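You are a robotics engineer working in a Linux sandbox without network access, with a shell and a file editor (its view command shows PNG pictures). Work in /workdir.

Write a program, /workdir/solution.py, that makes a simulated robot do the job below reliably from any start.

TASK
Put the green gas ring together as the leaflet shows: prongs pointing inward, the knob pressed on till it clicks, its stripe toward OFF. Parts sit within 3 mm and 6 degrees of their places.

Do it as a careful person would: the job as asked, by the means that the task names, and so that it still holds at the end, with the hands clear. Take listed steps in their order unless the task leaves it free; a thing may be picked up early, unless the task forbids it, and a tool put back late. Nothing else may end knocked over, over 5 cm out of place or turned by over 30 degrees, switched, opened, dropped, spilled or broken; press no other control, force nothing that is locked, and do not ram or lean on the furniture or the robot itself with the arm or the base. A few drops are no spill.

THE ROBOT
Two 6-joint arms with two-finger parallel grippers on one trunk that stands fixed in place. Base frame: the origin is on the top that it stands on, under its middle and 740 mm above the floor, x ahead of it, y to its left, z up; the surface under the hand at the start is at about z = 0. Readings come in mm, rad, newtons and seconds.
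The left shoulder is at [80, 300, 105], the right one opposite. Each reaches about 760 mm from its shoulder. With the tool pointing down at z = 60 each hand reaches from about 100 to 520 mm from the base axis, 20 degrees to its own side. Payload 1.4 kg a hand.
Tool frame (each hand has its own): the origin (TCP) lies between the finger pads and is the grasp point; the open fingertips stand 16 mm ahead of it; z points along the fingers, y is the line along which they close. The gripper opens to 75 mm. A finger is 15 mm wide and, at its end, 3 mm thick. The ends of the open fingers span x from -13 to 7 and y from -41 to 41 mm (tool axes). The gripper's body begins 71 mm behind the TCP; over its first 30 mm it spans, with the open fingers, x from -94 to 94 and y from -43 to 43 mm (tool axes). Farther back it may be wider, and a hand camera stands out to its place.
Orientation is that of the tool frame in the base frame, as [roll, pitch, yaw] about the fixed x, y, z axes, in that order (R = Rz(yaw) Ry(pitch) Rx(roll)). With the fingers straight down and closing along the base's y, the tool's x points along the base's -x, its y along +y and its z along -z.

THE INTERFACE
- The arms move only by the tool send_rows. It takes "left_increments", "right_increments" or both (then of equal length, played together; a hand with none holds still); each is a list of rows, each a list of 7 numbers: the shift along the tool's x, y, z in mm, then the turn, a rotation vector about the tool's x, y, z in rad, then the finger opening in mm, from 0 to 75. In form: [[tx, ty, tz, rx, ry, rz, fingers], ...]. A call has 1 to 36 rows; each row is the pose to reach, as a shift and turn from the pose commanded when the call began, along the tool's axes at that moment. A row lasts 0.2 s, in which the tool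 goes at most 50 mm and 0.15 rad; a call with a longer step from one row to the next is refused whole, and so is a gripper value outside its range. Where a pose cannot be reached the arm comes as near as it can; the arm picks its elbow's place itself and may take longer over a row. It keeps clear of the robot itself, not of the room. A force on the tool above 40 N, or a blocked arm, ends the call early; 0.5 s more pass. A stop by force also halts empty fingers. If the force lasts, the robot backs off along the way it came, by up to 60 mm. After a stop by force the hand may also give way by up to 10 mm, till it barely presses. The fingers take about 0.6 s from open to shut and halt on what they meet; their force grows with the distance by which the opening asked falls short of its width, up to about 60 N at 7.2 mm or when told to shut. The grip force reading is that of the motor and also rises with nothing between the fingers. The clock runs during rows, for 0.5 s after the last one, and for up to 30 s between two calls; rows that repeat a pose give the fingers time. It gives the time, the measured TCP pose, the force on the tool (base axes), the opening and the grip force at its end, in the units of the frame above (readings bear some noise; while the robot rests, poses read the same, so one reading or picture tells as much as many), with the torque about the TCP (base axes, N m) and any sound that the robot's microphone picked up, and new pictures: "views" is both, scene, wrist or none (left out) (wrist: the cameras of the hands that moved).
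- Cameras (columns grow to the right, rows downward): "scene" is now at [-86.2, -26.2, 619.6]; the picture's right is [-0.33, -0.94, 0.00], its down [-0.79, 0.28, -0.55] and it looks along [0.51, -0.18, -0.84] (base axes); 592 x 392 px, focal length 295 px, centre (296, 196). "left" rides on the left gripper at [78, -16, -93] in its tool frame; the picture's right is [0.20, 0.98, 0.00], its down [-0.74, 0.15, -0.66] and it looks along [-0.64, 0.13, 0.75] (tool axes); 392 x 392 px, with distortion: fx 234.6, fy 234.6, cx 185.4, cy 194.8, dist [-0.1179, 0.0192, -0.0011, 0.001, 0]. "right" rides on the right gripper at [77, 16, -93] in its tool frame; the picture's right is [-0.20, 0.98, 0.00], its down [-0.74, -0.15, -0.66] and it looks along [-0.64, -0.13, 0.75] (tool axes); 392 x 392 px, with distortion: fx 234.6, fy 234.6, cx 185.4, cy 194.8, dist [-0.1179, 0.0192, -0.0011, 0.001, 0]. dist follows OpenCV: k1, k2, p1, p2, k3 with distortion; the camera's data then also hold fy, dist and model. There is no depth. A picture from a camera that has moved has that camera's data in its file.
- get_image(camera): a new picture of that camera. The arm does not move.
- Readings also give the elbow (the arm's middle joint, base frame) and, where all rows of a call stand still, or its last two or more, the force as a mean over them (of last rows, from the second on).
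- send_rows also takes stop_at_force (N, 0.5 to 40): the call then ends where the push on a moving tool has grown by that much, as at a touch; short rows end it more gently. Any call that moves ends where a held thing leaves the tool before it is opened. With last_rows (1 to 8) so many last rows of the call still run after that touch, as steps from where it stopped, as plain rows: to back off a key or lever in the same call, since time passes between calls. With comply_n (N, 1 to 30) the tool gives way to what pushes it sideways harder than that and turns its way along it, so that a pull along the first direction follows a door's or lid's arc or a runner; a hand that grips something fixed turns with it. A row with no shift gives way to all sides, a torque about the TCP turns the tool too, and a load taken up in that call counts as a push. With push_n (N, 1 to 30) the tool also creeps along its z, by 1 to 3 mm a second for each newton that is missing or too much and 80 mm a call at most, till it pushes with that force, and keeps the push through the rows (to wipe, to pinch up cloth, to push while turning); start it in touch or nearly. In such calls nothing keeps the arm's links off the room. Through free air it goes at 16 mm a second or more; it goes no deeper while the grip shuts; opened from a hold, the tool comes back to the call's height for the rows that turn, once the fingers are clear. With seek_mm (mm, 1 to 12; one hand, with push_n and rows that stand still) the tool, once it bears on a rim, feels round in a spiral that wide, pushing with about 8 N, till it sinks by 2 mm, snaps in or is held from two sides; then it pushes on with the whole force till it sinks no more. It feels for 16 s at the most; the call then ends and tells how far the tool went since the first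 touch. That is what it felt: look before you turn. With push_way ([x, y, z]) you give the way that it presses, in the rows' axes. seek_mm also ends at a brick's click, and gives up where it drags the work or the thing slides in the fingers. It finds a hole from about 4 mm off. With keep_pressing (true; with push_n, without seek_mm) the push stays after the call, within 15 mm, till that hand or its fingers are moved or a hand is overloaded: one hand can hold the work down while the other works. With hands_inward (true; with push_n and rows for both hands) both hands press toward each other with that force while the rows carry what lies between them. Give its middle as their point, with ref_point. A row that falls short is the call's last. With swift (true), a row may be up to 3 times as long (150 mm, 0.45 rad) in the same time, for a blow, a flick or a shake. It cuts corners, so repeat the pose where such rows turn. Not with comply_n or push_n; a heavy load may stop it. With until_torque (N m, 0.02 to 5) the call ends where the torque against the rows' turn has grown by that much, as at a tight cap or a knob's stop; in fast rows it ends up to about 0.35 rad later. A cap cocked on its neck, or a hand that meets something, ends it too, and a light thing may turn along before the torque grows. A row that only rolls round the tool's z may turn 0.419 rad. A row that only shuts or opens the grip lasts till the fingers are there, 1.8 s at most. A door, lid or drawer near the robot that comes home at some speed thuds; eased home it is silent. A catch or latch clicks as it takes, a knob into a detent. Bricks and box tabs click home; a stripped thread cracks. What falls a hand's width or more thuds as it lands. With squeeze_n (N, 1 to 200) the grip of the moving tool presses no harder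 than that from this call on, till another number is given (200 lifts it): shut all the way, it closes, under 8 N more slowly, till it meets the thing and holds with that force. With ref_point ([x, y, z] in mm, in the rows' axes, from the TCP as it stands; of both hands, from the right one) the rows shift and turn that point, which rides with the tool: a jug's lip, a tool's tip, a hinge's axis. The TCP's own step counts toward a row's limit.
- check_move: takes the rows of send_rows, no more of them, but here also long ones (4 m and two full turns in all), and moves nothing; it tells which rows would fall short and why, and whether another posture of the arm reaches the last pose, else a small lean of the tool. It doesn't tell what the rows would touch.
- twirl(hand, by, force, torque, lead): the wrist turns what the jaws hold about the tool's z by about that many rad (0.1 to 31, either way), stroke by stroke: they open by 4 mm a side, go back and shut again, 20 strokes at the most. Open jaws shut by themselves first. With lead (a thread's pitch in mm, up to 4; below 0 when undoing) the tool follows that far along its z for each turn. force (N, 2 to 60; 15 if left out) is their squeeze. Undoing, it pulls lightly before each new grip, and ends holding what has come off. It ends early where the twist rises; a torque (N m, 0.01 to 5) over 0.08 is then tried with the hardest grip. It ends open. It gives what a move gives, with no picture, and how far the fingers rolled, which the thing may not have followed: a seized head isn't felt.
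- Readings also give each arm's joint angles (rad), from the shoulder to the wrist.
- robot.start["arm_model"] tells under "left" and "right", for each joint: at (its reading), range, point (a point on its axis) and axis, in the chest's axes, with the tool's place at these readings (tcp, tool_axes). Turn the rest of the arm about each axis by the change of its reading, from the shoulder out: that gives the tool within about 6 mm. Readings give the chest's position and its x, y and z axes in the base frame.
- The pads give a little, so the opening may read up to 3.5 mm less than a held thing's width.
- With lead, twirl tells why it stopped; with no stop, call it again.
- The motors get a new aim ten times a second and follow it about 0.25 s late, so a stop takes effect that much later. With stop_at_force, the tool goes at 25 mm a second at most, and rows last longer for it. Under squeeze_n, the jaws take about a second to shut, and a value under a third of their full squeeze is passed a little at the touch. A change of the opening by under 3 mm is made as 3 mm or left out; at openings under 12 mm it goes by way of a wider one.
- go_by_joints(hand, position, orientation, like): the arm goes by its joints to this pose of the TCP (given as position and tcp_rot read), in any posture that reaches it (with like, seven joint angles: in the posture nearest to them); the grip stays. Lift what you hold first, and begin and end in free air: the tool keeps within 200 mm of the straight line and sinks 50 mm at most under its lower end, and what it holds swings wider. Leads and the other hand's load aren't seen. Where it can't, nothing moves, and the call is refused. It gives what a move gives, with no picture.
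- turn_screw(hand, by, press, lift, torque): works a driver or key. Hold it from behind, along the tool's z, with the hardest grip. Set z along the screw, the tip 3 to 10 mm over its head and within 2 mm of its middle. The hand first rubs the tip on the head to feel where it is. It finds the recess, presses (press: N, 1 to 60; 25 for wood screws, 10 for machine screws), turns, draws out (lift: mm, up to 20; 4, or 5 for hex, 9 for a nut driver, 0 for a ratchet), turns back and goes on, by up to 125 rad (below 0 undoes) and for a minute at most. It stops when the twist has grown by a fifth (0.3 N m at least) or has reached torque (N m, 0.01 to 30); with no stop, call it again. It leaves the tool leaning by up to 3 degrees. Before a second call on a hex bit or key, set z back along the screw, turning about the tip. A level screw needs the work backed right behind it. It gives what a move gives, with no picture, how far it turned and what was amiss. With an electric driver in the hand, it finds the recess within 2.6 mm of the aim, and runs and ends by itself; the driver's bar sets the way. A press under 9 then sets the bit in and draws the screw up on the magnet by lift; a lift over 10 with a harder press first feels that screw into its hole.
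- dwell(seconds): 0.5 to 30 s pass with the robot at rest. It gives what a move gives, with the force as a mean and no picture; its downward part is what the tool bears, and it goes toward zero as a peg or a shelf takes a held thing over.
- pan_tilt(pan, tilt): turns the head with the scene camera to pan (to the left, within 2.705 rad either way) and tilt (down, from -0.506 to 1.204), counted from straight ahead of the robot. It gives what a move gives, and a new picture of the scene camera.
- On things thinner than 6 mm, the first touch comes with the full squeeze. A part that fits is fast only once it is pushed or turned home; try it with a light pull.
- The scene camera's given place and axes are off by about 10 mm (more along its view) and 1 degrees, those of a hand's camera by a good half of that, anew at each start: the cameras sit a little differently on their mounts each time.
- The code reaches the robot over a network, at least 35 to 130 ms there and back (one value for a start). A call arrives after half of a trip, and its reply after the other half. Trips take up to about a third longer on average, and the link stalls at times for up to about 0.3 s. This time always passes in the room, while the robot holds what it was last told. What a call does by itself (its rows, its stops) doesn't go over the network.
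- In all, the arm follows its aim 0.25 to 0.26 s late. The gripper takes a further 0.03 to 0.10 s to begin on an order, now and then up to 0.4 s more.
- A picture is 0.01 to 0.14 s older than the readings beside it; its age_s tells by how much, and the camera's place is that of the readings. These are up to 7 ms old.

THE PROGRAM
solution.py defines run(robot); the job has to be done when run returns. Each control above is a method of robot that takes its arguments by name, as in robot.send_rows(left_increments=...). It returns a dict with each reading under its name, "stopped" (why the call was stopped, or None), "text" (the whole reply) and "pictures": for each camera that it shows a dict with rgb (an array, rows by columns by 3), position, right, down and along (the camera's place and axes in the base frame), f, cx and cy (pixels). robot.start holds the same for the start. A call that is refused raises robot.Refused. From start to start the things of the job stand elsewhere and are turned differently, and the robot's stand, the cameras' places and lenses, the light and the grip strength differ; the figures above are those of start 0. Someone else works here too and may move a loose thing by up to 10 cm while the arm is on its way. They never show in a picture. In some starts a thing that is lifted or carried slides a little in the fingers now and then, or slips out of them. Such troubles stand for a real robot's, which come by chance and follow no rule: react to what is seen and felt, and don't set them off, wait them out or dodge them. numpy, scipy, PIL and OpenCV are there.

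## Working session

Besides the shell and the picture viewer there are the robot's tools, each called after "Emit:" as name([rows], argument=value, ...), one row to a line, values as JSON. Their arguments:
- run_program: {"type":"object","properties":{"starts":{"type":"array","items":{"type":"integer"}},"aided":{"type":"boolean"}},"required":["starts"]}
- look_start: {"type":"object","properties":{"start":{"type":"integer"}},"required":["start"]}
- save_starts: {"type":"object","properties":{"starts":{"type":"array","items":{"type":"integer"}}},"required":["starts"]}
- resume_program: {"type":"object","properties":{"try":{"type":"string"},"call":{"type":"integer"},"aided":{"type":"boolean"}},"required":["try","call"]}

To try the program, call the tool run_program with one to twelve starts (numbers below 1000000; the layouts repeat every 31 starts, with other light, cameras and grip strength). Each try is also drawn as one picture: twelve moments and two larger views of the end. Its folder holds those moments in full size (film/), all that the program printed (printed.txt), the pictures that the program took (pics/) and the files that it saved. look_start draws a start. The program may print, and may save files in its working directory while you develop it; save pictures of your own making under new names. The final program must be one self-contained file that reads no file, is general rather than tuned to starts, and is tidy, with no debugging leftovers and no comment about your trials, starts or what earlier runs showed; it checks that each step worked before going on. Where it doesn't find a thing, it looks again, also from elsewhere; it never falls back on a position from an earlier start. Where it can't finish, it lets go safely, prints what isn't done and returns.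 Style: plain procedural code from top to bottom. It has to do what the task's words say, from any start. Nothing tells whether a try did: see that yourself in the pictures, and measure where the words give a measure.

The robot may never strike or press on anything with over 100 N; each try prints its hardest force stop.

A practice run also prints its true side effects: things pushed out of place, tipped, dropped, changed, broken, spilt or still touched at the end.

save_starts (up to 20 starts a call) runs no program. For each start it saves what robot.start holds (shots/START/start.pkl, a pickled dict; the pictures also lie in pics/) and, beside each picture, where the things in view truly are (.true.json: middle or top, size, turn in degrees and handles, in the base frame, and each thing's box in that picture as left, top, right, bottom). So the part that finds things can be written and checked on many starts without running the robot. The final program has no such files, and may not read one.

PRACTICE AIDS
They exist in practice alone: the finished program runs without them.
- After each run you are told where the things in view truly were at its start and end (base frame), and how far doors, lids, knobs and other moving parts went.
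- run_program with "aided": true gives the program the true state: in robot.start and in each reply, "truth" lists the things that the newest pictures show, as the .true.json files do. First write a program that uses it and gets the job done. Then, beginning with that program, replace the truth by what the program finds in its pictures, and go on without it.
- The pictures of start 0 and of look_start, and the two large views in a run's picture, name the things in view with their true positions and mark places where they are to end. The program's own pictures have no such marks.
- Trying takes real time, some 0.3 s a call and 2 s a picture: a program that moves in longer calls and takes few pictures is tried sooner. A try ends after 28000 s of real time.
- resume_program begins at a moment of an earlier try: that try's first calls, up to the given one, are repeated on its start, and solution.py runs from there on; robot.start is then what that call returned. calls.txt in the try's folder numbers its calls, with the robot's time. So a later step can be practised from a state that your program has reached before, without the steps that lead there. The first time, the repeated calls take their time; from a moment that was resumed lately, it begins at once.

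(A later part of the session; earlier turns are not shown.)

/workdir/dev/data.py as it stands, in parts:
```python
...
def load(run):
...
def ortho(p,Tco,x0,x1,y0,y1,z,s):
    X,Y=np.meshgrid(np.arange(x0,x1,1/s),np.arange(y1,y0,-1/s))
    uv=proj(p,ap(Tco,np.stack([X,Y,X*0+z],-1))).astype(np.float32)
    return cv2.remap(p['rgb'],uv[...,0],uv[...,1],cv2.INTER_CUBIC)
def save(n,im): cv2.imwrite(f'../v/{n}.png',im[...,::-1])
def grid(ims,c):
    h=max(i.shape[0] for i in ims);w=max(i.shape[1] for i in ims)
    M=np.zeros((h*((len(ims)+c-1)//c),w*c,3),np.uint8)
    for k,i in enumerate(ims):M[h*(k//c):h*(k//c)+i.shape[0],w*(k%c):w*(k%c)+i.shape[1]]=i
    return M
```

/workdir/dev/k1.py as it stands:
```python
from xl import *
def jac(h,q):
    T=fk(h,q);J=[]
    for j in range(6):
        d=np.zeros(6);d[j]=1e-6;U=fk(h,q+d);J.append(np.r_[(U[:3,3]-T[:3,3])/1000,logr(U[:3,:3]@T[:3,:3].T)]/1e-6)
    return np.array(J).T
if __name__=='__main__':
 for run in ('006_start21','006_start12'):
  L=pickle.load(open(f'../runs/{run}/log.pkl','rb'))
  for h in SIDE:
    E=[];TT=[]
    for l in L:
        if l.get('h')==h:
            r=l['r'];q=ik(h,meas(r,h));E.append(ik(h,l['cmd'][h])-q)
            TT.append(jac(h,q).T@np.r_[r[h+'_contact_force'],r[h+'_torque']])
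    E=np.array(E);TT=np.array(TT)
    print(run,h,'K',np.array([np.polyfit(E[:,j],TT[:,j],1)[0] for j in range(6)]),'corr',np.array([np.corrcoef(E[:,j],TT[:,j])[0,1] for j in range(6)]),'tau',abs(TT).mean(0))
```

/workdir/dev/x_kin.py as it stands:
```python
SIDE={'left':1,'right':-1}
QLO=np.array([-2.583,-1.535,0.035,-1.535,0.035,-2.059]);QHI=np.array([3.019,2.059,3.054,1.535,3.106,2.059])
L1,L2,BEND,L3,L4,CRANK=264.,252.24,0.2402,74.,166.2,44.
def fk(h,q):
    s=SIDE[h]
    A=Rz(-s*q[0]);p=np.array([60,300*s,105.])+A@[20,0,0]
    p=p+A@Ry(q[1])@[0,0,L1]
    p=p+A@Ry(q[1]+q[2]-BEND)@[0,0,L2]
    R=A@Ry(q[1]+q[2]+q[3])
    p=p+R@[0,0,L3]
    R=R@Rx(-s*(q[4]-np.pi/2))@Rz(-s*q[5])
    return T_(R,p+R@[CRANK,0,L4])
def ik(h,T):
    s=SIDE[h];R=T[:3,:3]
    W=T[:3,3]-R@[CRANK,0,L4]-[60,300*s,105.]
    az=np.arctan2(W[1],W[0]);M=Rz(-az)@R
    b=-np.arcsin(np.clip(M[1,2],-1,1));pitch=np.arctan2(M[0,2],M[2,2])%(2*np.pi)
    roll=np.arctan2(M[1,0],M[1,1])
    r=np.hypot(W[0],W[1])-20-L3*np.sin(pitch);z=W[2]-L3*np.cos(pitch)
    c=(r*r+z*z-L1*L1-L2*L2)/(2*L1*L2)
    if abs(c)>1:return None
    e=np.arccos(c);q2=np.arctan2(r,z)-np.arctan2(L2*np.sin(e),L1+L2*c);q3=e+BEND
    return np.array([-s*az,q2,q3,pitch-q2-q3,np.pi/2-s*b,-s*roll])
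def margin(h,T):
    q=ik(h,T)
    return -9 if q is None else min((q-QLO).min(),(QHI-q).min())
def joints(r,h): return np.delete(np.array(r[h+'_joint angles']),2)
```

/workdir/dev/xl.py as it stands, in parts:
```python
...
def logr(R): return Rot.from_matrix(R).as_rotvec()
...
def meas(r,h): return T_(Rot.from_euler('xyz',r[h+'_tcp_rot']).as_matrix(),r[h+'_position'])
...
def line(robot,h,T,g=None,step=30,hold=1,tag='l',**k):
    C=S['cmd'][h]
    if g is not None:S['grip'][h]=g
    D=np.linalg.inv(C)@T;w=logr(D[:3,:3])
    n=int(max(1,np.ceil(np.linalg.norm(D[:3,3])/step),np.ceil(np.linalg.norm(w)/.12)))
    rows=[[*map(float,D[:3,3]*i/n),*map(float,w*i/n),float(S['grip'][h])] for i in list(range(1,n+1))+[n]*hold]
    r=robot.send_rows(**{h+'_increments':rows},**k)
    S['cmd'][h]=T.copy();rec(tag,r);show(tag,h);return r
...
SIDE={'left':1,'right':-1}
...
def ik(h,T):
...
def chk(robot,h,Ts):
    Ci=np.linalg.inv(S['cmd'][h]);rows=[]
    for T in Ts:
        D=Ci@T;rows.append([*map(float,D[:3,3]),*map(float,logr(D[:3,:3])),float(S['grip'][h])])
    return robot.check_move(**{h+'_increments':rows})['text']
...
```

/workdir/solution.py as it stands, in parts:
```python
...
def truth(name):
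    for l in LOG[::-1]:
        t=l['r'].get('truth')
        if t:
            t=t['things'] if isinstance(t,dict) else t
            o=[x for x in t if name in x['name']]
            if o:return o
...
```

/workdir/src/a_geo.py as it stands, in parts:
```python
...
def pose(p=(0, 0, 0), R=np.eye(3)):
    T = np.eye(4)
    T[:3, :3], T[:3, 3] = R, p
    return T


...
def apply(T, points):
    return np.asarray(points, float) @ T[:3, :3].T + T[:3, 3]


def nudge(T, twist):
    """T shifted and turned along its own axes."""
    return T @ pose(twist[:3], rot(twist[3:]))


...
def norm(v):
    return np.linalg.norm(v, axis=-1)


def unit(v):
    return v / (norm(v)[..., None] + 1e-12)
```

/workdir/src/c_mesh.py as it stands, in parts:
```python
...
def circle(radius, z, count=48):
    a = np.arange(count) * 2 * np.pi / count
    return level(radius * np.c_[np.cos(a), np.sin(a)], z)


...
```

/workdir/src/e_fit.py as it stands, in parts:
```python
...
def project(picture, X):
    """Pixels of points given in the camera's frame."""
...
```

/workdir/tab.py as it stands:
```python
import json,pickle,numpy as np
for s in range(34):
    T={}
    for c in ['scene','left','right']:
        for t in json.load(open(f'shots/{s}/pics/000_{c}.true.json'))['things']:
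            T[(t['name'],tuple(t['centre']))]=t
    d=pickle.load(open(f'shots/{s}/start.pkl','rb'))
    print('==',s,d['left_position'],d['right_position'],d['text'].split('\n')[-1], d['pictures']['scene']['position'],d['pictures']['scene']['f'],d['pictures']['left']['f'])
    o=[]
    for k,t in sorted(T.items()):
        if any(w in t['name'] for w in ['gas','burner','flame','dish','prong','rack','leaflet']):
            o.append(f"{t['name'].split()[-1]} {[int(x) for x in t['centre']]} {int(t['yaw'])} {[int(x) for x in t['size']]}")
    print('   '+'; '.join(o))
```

```bash
cd /workdir/dev; cat > k5.py <<'E'
from k1 import *
import re,collections
L=pickle.load(open('../runs/009_start21/log.pkl','rb'));h='left'
for m in range(5):
    G=[l for l in L if l['tag']==f'm{m}']
    e=np.array([np.r_[meas(l['r'],h)[:3,3]-l['cmd'][h][:3,3],np.degrees(logr(meas(l['r'],h)[:3,:3]@l['cmd'][h][:3,:3].T))] for l in G])
    print(m,e.mean(0),e.std(0))
H=[l for l in L if l['tag']=='ramp'];n=len(H)//2
for k,ax in enumerate(([.8,-.6,0],[.6,.8,0])):
    B=np.array([ax,np.cross([0,0,1],ax),[0,0,1]])
    e=np.array([B@(meas(l['r'],h)[:3,3]-[340,80,120]) for l in H[k*n:k*n+n]]);c=np.array([B@(l['cmd'][h][:3,3]-[340,80,120]) for l in H[k*n:k*n+n]])
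    print(np.round(c[:,0],1));print(np.round(e.T,1))
C=pickle.load(open('../runs/009_start21/chk.pkl','rb'))
print(collections.Counter(re.sub(r'[-\d.]+','',re.sub(r'.*\(row \d+: ([^;]*);.*',r'\1',c[3])) for c in C))
E
python3 k5.py
```

```text
0 [-2.55 -1.45 -3.45  0.46  1.15  0.08] [0.41 0.5  1.09 0.12 0.12 0.06]
1 [-2.21 -0.42 -2.26  0.35  1.02  0.13] [0.33 0.3  0.93 0.12 0.14 0.04]
2 [-0.98 -0.2  -1.12 -0.13  0.31 -0.12] [0.39 0.2  0.37 0.08 0.07 0.04]
3 [-1.32  0.46  0.52  0.05  0.52 -0.06] [0.38 0.38 0.58 0.03 0.06 0.05]
4 [-1.39  1.13  0.84  0.1   0.55 -0.21] [0.16 0.44 3.38 0.39 0.46 0.06]
[ 0.   0.5  1.   1.5  2.   2.5  3.   3.5  4.   4.5  5.   5.5  6.   5.5  5.   4.5  4.   3.5  3.   2.5  2.   1.5  1.   0.5  0.  -0.5 -1.  -1.5 -2.  -2.5 -3.  -3.5]
[[-1.9 -1.4  1.1  0.9  1.4  2.1  3.2  3.3  3.3  4.1  5.2  5.3  6.4  6.7  5.3  5.8  6.   5.8  6.1  5.9  5.7  4.6  3.3  2.4  2.2  2.2  0.4  0.2 -1.  -1.2 -2.8 -2.8]
 [-0.6 -0.7 -0.5 -0.6 -0.4 -0.6 -0.6 -0.5 -0.5 -0.5 -0.6 -0.7 -0.4 -0.7 -0.9 -0.7 -0.6 -0.6 -0.  -0.7  0.3 -0.3 -0.5 -0.8 -0.7 -0.7 -0.5 -0.5 -0.8 -0.8 -0.5 -0.5]
 [ 1.8  1.5  2.1  2.1  1.6  2.2  1.7  1.7  1.7  1.3  1.9  1.9  1.6  1.7  1.7  1.5  1.6  1.6  1.8  1.6  1.7  0.6 -0.5 -1.7 -1.7 -1.7 -3.3 -3.2 -3.7 -3.7 -3.4 -3.5]]
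[ 0.   0.5  1.   1.5  2.   2.5  3.   3.5  4.   4.5  5.   5.5  6.   5.5  5.   4.5  4.   3.5  3.   2.5  2.   1.5  1.   0.5  0.  -0.5 -1.  -1.5 -2.  -2.5 -3.  -3.5]
[[ 0.2 -0.6  0.9  0.2  0.5  0.7  1.   1.3  1.3  1.4  1.3  2.7  2.8  2.8  2.8  2.6  2.7  2.3  2.   1.5  1.4  1.4  1.   0.7  0.7  0.6  0.7 -0.7 -0.7 -1.2 -1.2 -2.3]
 [ 3.3  3.   0.8  1.1  1.1  1.1  1.1  1.   1.   0.8  1.1  1.   1.   1.   1.   0.9  0.9  1.   0.7  0.6  0.7  0.7  0.6  0.5  0.5  0.7  0.6  0.5  0.5  0.3  0.3  0.4]
 [-3.7 -3.3 -1.7 -1.7 -1.7 -1.6 -1.8 -1.6 -1.7 -1.9 -1.8 -1.6 -1.6 -1.6 -1.6 -1.5 -1.5 -1.5 -1.5 -1.4 -1.4 -1.4 -1.4 -1.5 -1.5 -1.4 -1.3 -1.4 -1.4 -1.4 -1.4 -1.4]]
Counter({'every row is in reach': 590, "the arm would meet the robot's body": 373, 'joint  at its end ( is at the shoulder)': 35, 'joint ,  at its end ( is at the shoulder)': 2})
```

```bash
cd /workdir/dev; cat > k6.py <<'E'
from k1 import *
import re
from scipy.optimize import minimize
C=pickle.load(open('../runs/009_start21/chk.pkl','rb'))
D=[]
for h,T,n,t in C:
    if 'joint' in t:continue
    bad='meet' in t
    if bad:
        rows=t.split(':')[1].split('(')[0]
        if str(n) not in re.findall(r'\d+',rows):continue
    D.append((h,T,bad,ik(h,T)))
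y=np.array([d[2] for d in D]);print(len(D),y.sum())
Q=np.array([d[3] for d in D]);TT=np.array([d[1] for d in D]);s=np.array([SIDE[d[0]] for d in D])
base=np.c_[60+0*s,300*s,0*s];az=-s*Q[:,0];rad=np.c_[np.cos(az),np.sin(az),0*az]
sh=base+20*rad+[0,0,105];el=sh+264*(rad*np.sin(Q[:,1:2])+np.array([0,0,1])*np.cos(Q[:,1:2]))
def seg(P,A,B):
    d=B-A;t=np.clip(((P-A)*d).sum(1)/(d*d).sum(1),0,1);return np.linalg.norm(P-A-t[:,None]*d,axis=1)
def pt(x,y_,z):return TT[:,:3,3]+TT[:,:3,0]*x+TT[:,:3,1]*(y_*s)[:,None]+TT[:,:3,2]*z
pts={'tipA':(0,40,10),'tipB':(0,-40,10),'cam':(78,-16,-93),'cam2':(95,-16,-115),'bodyA':(-44,45,-80),'bodyB':(-44,-45,-80),'wrist':(-44,0,-166),'back':(-90,0,-80)}
F={}
for k,p in pts.items():
    P=pt(*p);F[k+'_base']=seg(P,base,base+[0,0,105]);F[k+'_arm']=seg(P,sh,el);F[k+'_mast']=seg(P,base*0+[-40,0,0],base*0+[-40,0,600])
F['q3']=-Q[:,2]*100;F['z']=TT[:,2,3]
rem=y.copy()
for it in range(8):
    best=max(F,key=lambda k:(rem&(F[k]<np.sort(F[k][~y])[2])).sum())
    th=np.sort(F[best][~y])[2];c=(rem&(F[best]<th)).sum();print(best,th,np.sort(F[best][~y])[:6],c);rem&=~(F[best]<th)
print(rem.sum())
for i in np.flatnonzero(rem)[:14]:print(D[i][0],TT[i,:3,3],Q[i],{k:int(v[i]) for k,v in F.items() if v[i]<130})
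E
python3 k6.py
```

```text
962 372
back_arm 131.19517879069522 [122.99 124.77 131.2  131.55 133.18 133.27] 118
tipA_mast 129.20183385018598 [ 75.41 122.71 129.2  134.85 138.96 162.73] 80
cam2_arm 56.08248553201554 [49.98 54.42 56.08 58.72 60.57 60.83] 69
wrist_mast 119.28379536569668 [ 85.02  85.76 119.28 126.57 128.64 131.08] 19
tipA_base 72.79542805393905 [56.13 70.4  72.8  76.39 80.95 85.57] 17
tipB_base 78.75624788867637 [74.06 75.12 78.76 79.66 83.04 85.49] 13
cam_base 77.56684149026303 [71.04 71.78 77.57 78.66 83.54 83.62] 5
bodyA_base 107.4198638652 [ 95.22  97.51 107.42 107.55 107.78 109.95] 5
46
left [-47.04 179.47  15.  ] [ 2.41 -0.02  2.33  1.01  1.86  0.77] {'back_mast': 106, 'q3': -233, 'z': 15}
left [ 96.69 131.73  15.  ] [ 1.83 -0.28  2.57  0.87  1.79 -1.28] {'bodyA_mast': 117, 'bodyB_base': 124, 'bodyB_arm': 107, 'q3': -257, 'z': 15}
left [102.99 176.86  15.  ] [ 1.03 -0.28  2.52  1.04  1.66  1.23] {'tipA_base': 89, 'tipA_arm': 116, 'bodyA_base': 114, 'bodyA_arm': 94, 'q3': -251, 'z': 15}
left [ 73.52 441.57  15.  ] [-2.01 -0.2   2.54  1.02  1.38  1.25] {'tipA_base': 103, 'tipA_arm': 128, 'bodyA_base': 108, 'bodyA_arm': 90, 'q3': -254, 'z': 15}
left [ 85.36 163.78  63.2 ] [ 1.46 -0.25  2.31  1.18  1.5  -0.53] {'tipB_base': 120, 'tipB_arm': 111, 'cam_base': 100, 'cam_arm': 76, 'cam2_base': 111, 'cam2_arm': 77, 'back_mast': 121, 'q3': -230, 'z': 63}
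left [ 96.47 186.94  15.  ] [ 0.89 -0.32  2.57  1.13  1.06 -1.61] {'tipB_base': 83, 'tipB_arm': 112, 'cam_base': 129, 'cam_arm': 122, 'bodyB_base': 96, 'bodyB_arm': 78, 'q3': -256, 'z': 15}
left [ 80.42 168.68  15.  ] [ 1.92 -0.33  2.6   0.94  1.77 -0.84] {'tipB_base': 94, 'tipB_arm': 128, 'cam_base': 111, 'cam_arm': 101, 'cam2_base': 119, 'cam2_arm': 108, 'bodyB_base': 117, 'bodyB_arm': 100, 'q3': -259, 'z': 15}
left [ 51.   145.07  15.  ] [ 2.63 -0.79  2.98  0.63  2.36 -0.42] {'cam_base': 78, 'cam_arm': 93, 'cam2_base': 75, 'cam2_arm': 87, 'bodyB_base': 104, 'bodyB_arm': 110, 'wrist_base': 91, 'wrist_arm': 72, 'q3': -298, 'z': 15}
left [ -4.04 406.25  15.  ] [-2.2   0.09  2.33  1.32  1.76  1.83] {'tipA_base': 86, 'tipA_arm': 103, 'bodyA_base': 125, 'bodyA_arm': 103, 'q3': -232, 'z': 15}
left [-12.33 147.57  15.  ] [ 2.1  -0.16  2.42  0.88  1.79  0.55] {'cam_base': 125, 'cam_arm': 108, 'cam2_base': 120, 'cam2_arm': 105, 'bodyA_mast': 128, 'bodyB_mast': 115, 'wrist_mast': 122, 'back_mast': 68, 'q3': -242, 'z': 15}
left [120.62 181.23  15.  ] [ 1.22  0.11  2.3   1.12  1.51 -0.63] {'tipB_base': 108, 'tipB_arm': 125, 'cam_base': 115, 'cam_arm': 94, 'cam2_base': 124, 'cam2_arm': 95, 'q3': -230, 'z': 15}
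left [ 93.16 450.3   15.  ] [-1.13 -0.32  2.53  1.    1.51 -1.55] {'tipB_base': 114, 'bodyB_base': 112, 'bodyB_arm': 92, 'q3': -253, 'z': 15}
left [ 11.09 457.23  15.  ] [-1.62 -0.01  2.34  1.16  2.07  1.71] {'tipA_base': 125, 'bodyA_arm': 127, 'q3': -234, 'z': 15}
left [108.76 133.05  15.  ] [ 1.2  -0.68  2.74  0.68  1.71  1.05] {'bodyA_base': 127, 'bodyA_arm': 109, 'q3': -273, 'z': 15}
```

```bash
cd /workdir
cd dev; export OMP_NUM_THREADS=1 OPENBLAS_NUM_THREADS=1; cat > pv.py <<'E'
from v0 import *
import sys
names={'dish':'enamel drip dish','head':'burner head','flame':'brass flame ring','cap':'burner cap','knob':'gas ring knob','rack':'support rack'}
ims=[]
for tag,hw,n in (('head',50,8),('flame',50,4),('cap',50,4),('knob',35,8),('dish',90,4)):
    D=[d for r in ('007_start21','007_start12') for d in load(r) if d['tag']==tag]
    out=[]
    for d in D:
        X=apply(inv(d['T']),d['truth'][names[tag]]['centre']);uv=project(d['p'],X);s=hw*234/norm(X)
        if uv[1]>210 or uv[1]<s*.6:continue
        M=np.array([[s/135,0,uv[0]-s],[0,s/135,uv[1]-s]])
        im=cv2.warpAffine(d['p']['rgb'],M,(270,270),flags=cv2.INTER_CUBIC|cv2.WARP_INVERSE_MAP)
        if tag in('knob','cap'):im=(255*(im/255)**.6).astype(np.uint8)
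        ray=d['T'][:3,:3]@unit(X);out.append((ray[2],im))
    out.sort(key=lambda x:x[0]);ims+=[out[int(i)][1] for i in np.linspace(0,len(out)-1,n)]
save('a',grid(ims,7))
E
python3 pv.py
```

```text
(no output)
```

View /workdir/v/a.png

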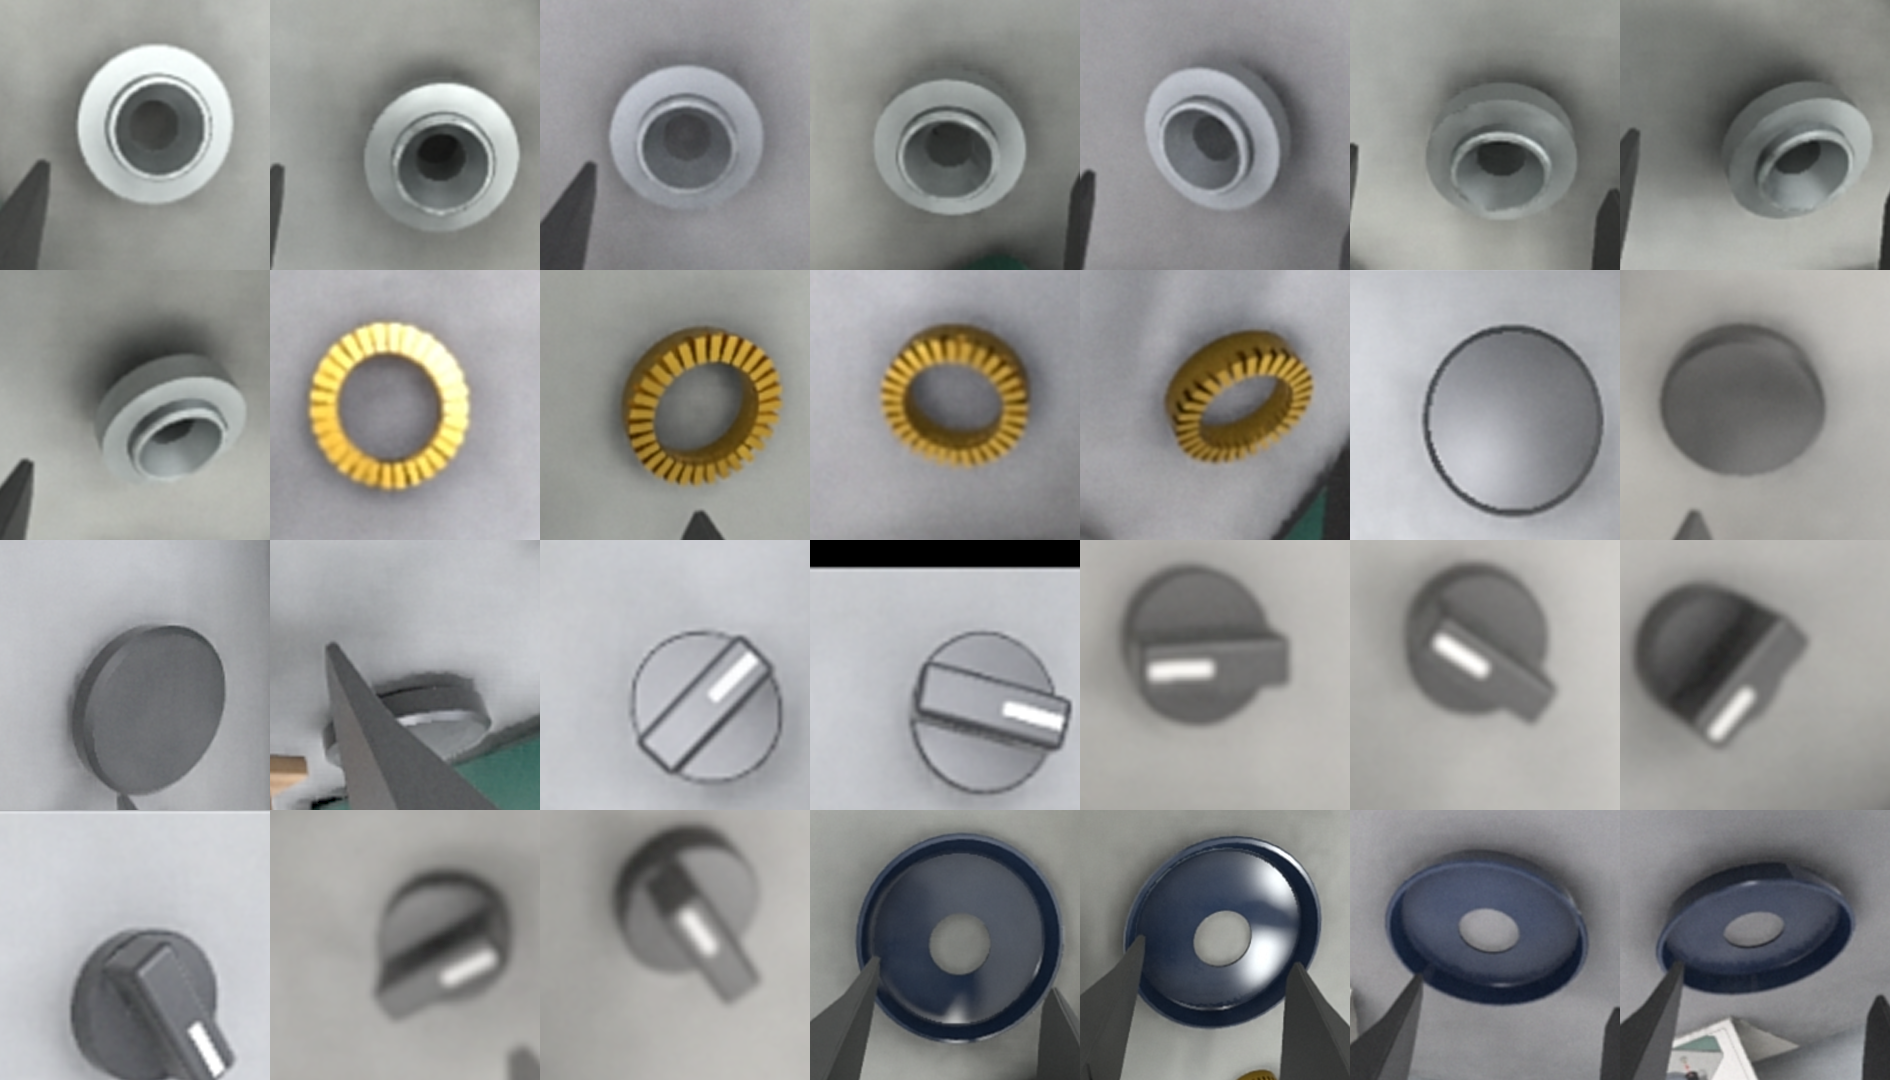

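```bash
cd /workdir/dev; export OMP_NUM_THREADS=1 OPENBLAS_NUM_THREADS=1; cat > tx.py <<'E'
from st1 import *
P,obs=pickle.load(open('st2.pkl','rb'))
def avg(x0,x1,y0,y1,z,s,maxd=190,minz=.0):
    A=[]
    for o in obs:
        if o['share']<.6:continue
        X=apply(o['T'],[(x0+x1)/2,(y0+y1)/2,z]);uv=project(o['shot'],X)
        if norm(X)>maxd or not(30<uv[0]<360 and 25<uv[1]<150) or -(unit(X)@o['T'][:3,2])<minz:continue
        A.append(ortho(o['p'],o['T'],x0,x1,y0,y1,z,s))
    print(len(A));im=np.median(A,0).astype(np.uint8).copy()
    for x in range(int(np.ceil(x0/5)*5),int(x1),5):
        cv2.line(im,(int((x-x0)*s),0),(int((x-x0)*s),8),(255,0,255));cv2.putText(im,str(x),(int((x-x0)*s)-15,20),0,.35,(255,0,255))
        for y in range(int(np.ceil(y0/5)*5),int(y1),5):cv2.circle(im,(int((x-x0)*s),int((y1-y)*s)),1,(0,0,255),-1)
    for y in range(int(np.ceil(y0/5)*5),int(y1),5):cv2.putText(im,str(y),(0,int((y1-y)*s)+4),0,.35,(255,0,255))
    return im
a=avg(-145,-72,-15,42,57.4,14,230);b=avg(-120,-105,-7.5,7.5,68.9,50,150,.9)
save('a',grid([a,b],2))
E
python3 tx.py
```

```text
71
6
```

View /workdir/v/a.png

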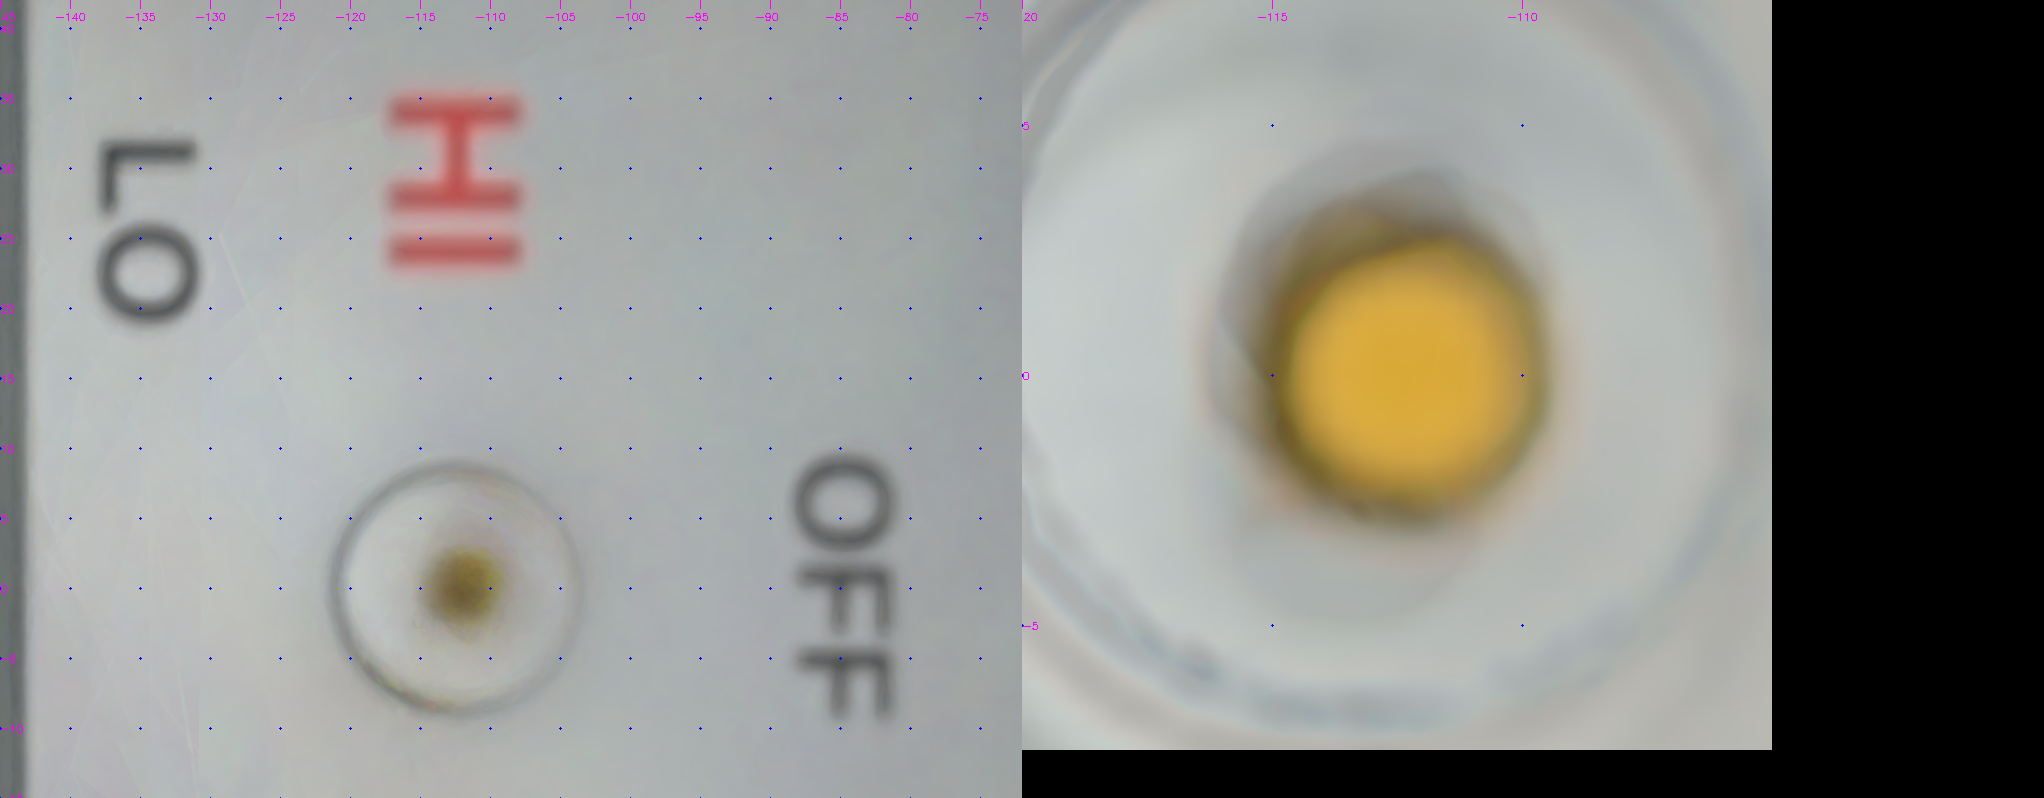

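```bash
cd /workdir/dev; export OMP_NUM_THREADS=1 OPENBLAS_NUM_THREADS=1; cat > fi0.py <<'E'
from v0 import *
D=[d for d in load('007_start21') if d['tag']=='fingers'];p=D[7]['p']
K=np.array([[p['f'],0,p['cx']],[0,p['f'],p['cy']],[0,0,1]])
R=np.array([[.203,-.7388,-.6426],[.9792,.153,.1335],[0,-.6563,.7545]]);U,_,V=np.linalg.svd(R)
X=nudge(pose([77.6,-16,-93.4],U@V),[-6.6,2.6,.7,.42*DEG,.1*DEG,.2*DEG])
def ray(uv):return X[:3,:3]@unit(np.r_[cv2.undistortPoints(np.array([[uv]],float),K,p['dist'])[0,0],1])
def tri(a,b,s):
    A=np.zeros((3,3));c=np.zeros(3)
    for uv,w in((a,74.4),(b,29.5)):
        d=ray(uv);M=np.eye(3)-np.outer(d,d);A+=M;c+=M@(X[:3,3]-[0,s*w/2,0])
    return np.linalg.solve(A,c)*[1,s,1]
f=lambda x,y,o=0:((x-o)/2.4-.3,y/2.4+120-.3)
for n,a,b,s in (('tip',f(307,75),f(1347,92,941),-1),('kink',f(248,146),f(1310,162,941),-1),('A',f(40,317),f(1145,350,941),-1),('B',f(10,372),f(1130,398,941),-1),('in',f(168,398),f(1285,422,941),-1),('pad',f(193,343),f(1305,366,941),-1),
  ('tip',f(632,131),f(1485,117,941),1),('backkink',f(611,168),f(1467,155,941),1),('A',f(833,365),f(1662,355,941),1),('pad',f(758,400),f(1562,391,941),1)):print(n,tri(a,b,s))
for uv in (f(243,495),f(313,110),f(285,260)):
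    d=ray(uv);print(X[:3,3]+d*(-37.2-X[1,3])/d[1])
for uv in (f(590,450),f(600,310),f(611,168),f(695,455)):
    d=ray(uv);print(X[:3,3]+d*(37.2-X[1,3])/d[1])
E
python3 fi0.py
```

```text
tip [ 5.94  2.   15.16]
kink [  6.48   7.71 -12.75]
A [  5.19  25.51 -54.09]
B [  5.54  25.24 -61.88]
in [  3.33   5.92 -61.21]
pad [  6.65   4.29 -54.78]
tip [ 5.84  1.34 15.24]
backkink [-5.18  0.1  14.09]
A [  7.08  21.94 -47.6 ]
pad [  8.65   1.68 -56.08]
[-42.79 -37.2  -56.69]
[ -2.49 -37.2   14.2 ]
[-21.75 -37.2  -15.05]
[-46.4   37.2  -39.75]
[-27.25  37.2  -13.42]
[-4.94 37.2  13.99]
[ -8.05  37.2  -57.26]
```

```bash
cd /workdir && ls -la . src dev runs | head -120
```

```text
.:
total 52
drwxr-xr-x  9 agent agent 4096 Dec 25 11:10 .
drwxr-xr-x 22 root  root  4096 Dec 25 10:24 ..
drwxr-xr-x  2 agent agent 4096 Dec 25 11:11 dev
drwxr-xr-x  2 agent agent 4096 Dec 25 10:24 pics
drwxr-xr-x 13 agent agent 4096 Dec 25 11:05 runs
drwxr-xr-x 36 agent agent 4096 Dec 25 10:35 shots
-rw-r--r--  1 agent agent 7067 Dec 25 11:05 solution.py
drwxr-xr-x  2 agent agent 4096 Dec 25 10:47 src
drwxr-xr-x  3 agent agent 4096 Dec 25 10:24 start0
-rw-r--r--  1 agent agent  753 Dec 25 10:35 tab.py
drwxr-xr-x  2 agent agent 4096 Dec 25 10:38 v

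dev:
total 577568
drwxr-xr-x 2 agent agent      4096 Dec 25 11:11 .
drwxr-xr-x 9 agent agent      4096 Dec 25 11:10 ..
-rw-r--r-- 1 agent agent      2038 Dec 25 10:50 cal1.py
-rw-r--r-- 1 agent agent      1207 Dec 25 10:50 cal2.py
-rw-r--r-- 1 agent agent      1444 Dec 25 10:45 data.py
-rw-r--r-- 1 agent agent      1743 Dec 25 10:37 e1.py
-rw-r--r-- 1 agent agent       720 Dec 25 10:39 e2.py
-rw-r--r-- 1 agent agent       941 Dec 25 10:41 e3.py
-rw-r--r-- 1 agent agent      2262 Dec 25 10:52 e4.py
-rw-r--r-- 1 agent agent      1901 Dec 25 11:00 e5.py
-rw-r--r-- 1 agent agent      1850 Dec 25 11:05 e6.py
-rw-r--r-- 1 agent agent      1281 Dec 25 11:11 fi0.py
-rw-r--r-- 1 agent agent       764 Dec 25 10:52 k1.py
-rw-r--r-- 1 agent agent      1017 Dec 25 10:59 k2.py
-rw-r--r-- 1 agent agent       593 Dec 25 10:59 k3.py
-rw-r--r-- 1 agent agent       609 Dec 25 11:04 k4.py
-rw-r--r-- 1 agent agent       844 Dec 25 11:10 k5.py
-rw-r--r-- 1 agent agent      1574 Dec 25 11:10 k6.py
-rw-r--r-- 1 agent agent       509 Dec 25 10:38 mont.py
-rw-r--r-- 1 agent agent       920 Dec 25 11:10 pv.py
-rw-r--r-- 1 agent agent      2032 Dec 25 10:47 st1.py
-rw-r--r-- 1 agent agent 591303185 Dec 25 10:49 st2.pkl
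-rw-r--r-- 1 agent agent       571 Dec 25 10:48 st2.py
-rw-r--r-- 1 agent agent       977 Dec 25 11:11 tx.py
-rw-r--r-- 1 agent agent      2708 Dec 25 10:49 v0.py
-rw-r--r-- 1 agent agent      1967 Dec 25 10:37 x_base.py
-rw-r--r-- 1 agent agent      1151 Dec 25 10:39 x_kin.py
-rw-r--r-- 1 agent agent      1574 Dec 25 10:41 x_look.py
-rw-r--r-- 1 agent agent      5217 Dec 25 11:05 xl.py

runs:
total 52
drwxr-xr-x 13 agent agent 4096 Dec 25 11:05 .
drwxr-xr-x  9 agent agent 4096 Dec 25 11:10 ..
drwxr-xr-x  3 agent agent 4096 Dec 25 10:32 002_start1
drwxr-xr-x  4 agent agent 4096 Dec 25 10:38 004_start4
drwxr-xr-x  4 agent agent 4096 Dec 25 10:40 005_start35
drwxr-xr-x  4 agent agent 4096 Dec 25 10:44 006_start12
drwxr-xr-x  4 agent agent 4096 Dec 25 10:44 006_start21
drwxr-xr-x  4 agent agent 4096 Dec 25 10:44 006_start22
drwxr-xr-x  4 agent agent 4096 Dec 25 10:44 006_start4
drwxr-xr-x  4 agent agent 4096 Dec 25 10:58 007_start12
drwxr-xr-x  4 agent agent 4096 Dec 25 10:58 007_start21
drwxr-xr-x  4 agent agent 4096 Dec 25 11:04 008_start21
drwxr-xr-x  4 agent agent 4096 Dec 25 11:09 009_start21

src:
total 28
drwxr-xr-x 2 agent agent 4096 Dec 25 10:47 .
drwxr-xr-x 9 agent agent 4096 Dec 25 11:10 ..
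-rw-r--r-- 1 agent agent 1797 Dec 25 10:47 a_geo.py
-rw-r--r-- 1 agent agent 3133 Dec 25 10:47 c_mesh.py
-rw-r--r-- 1 agent agent 8450 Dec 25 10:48 e_fit.py
```

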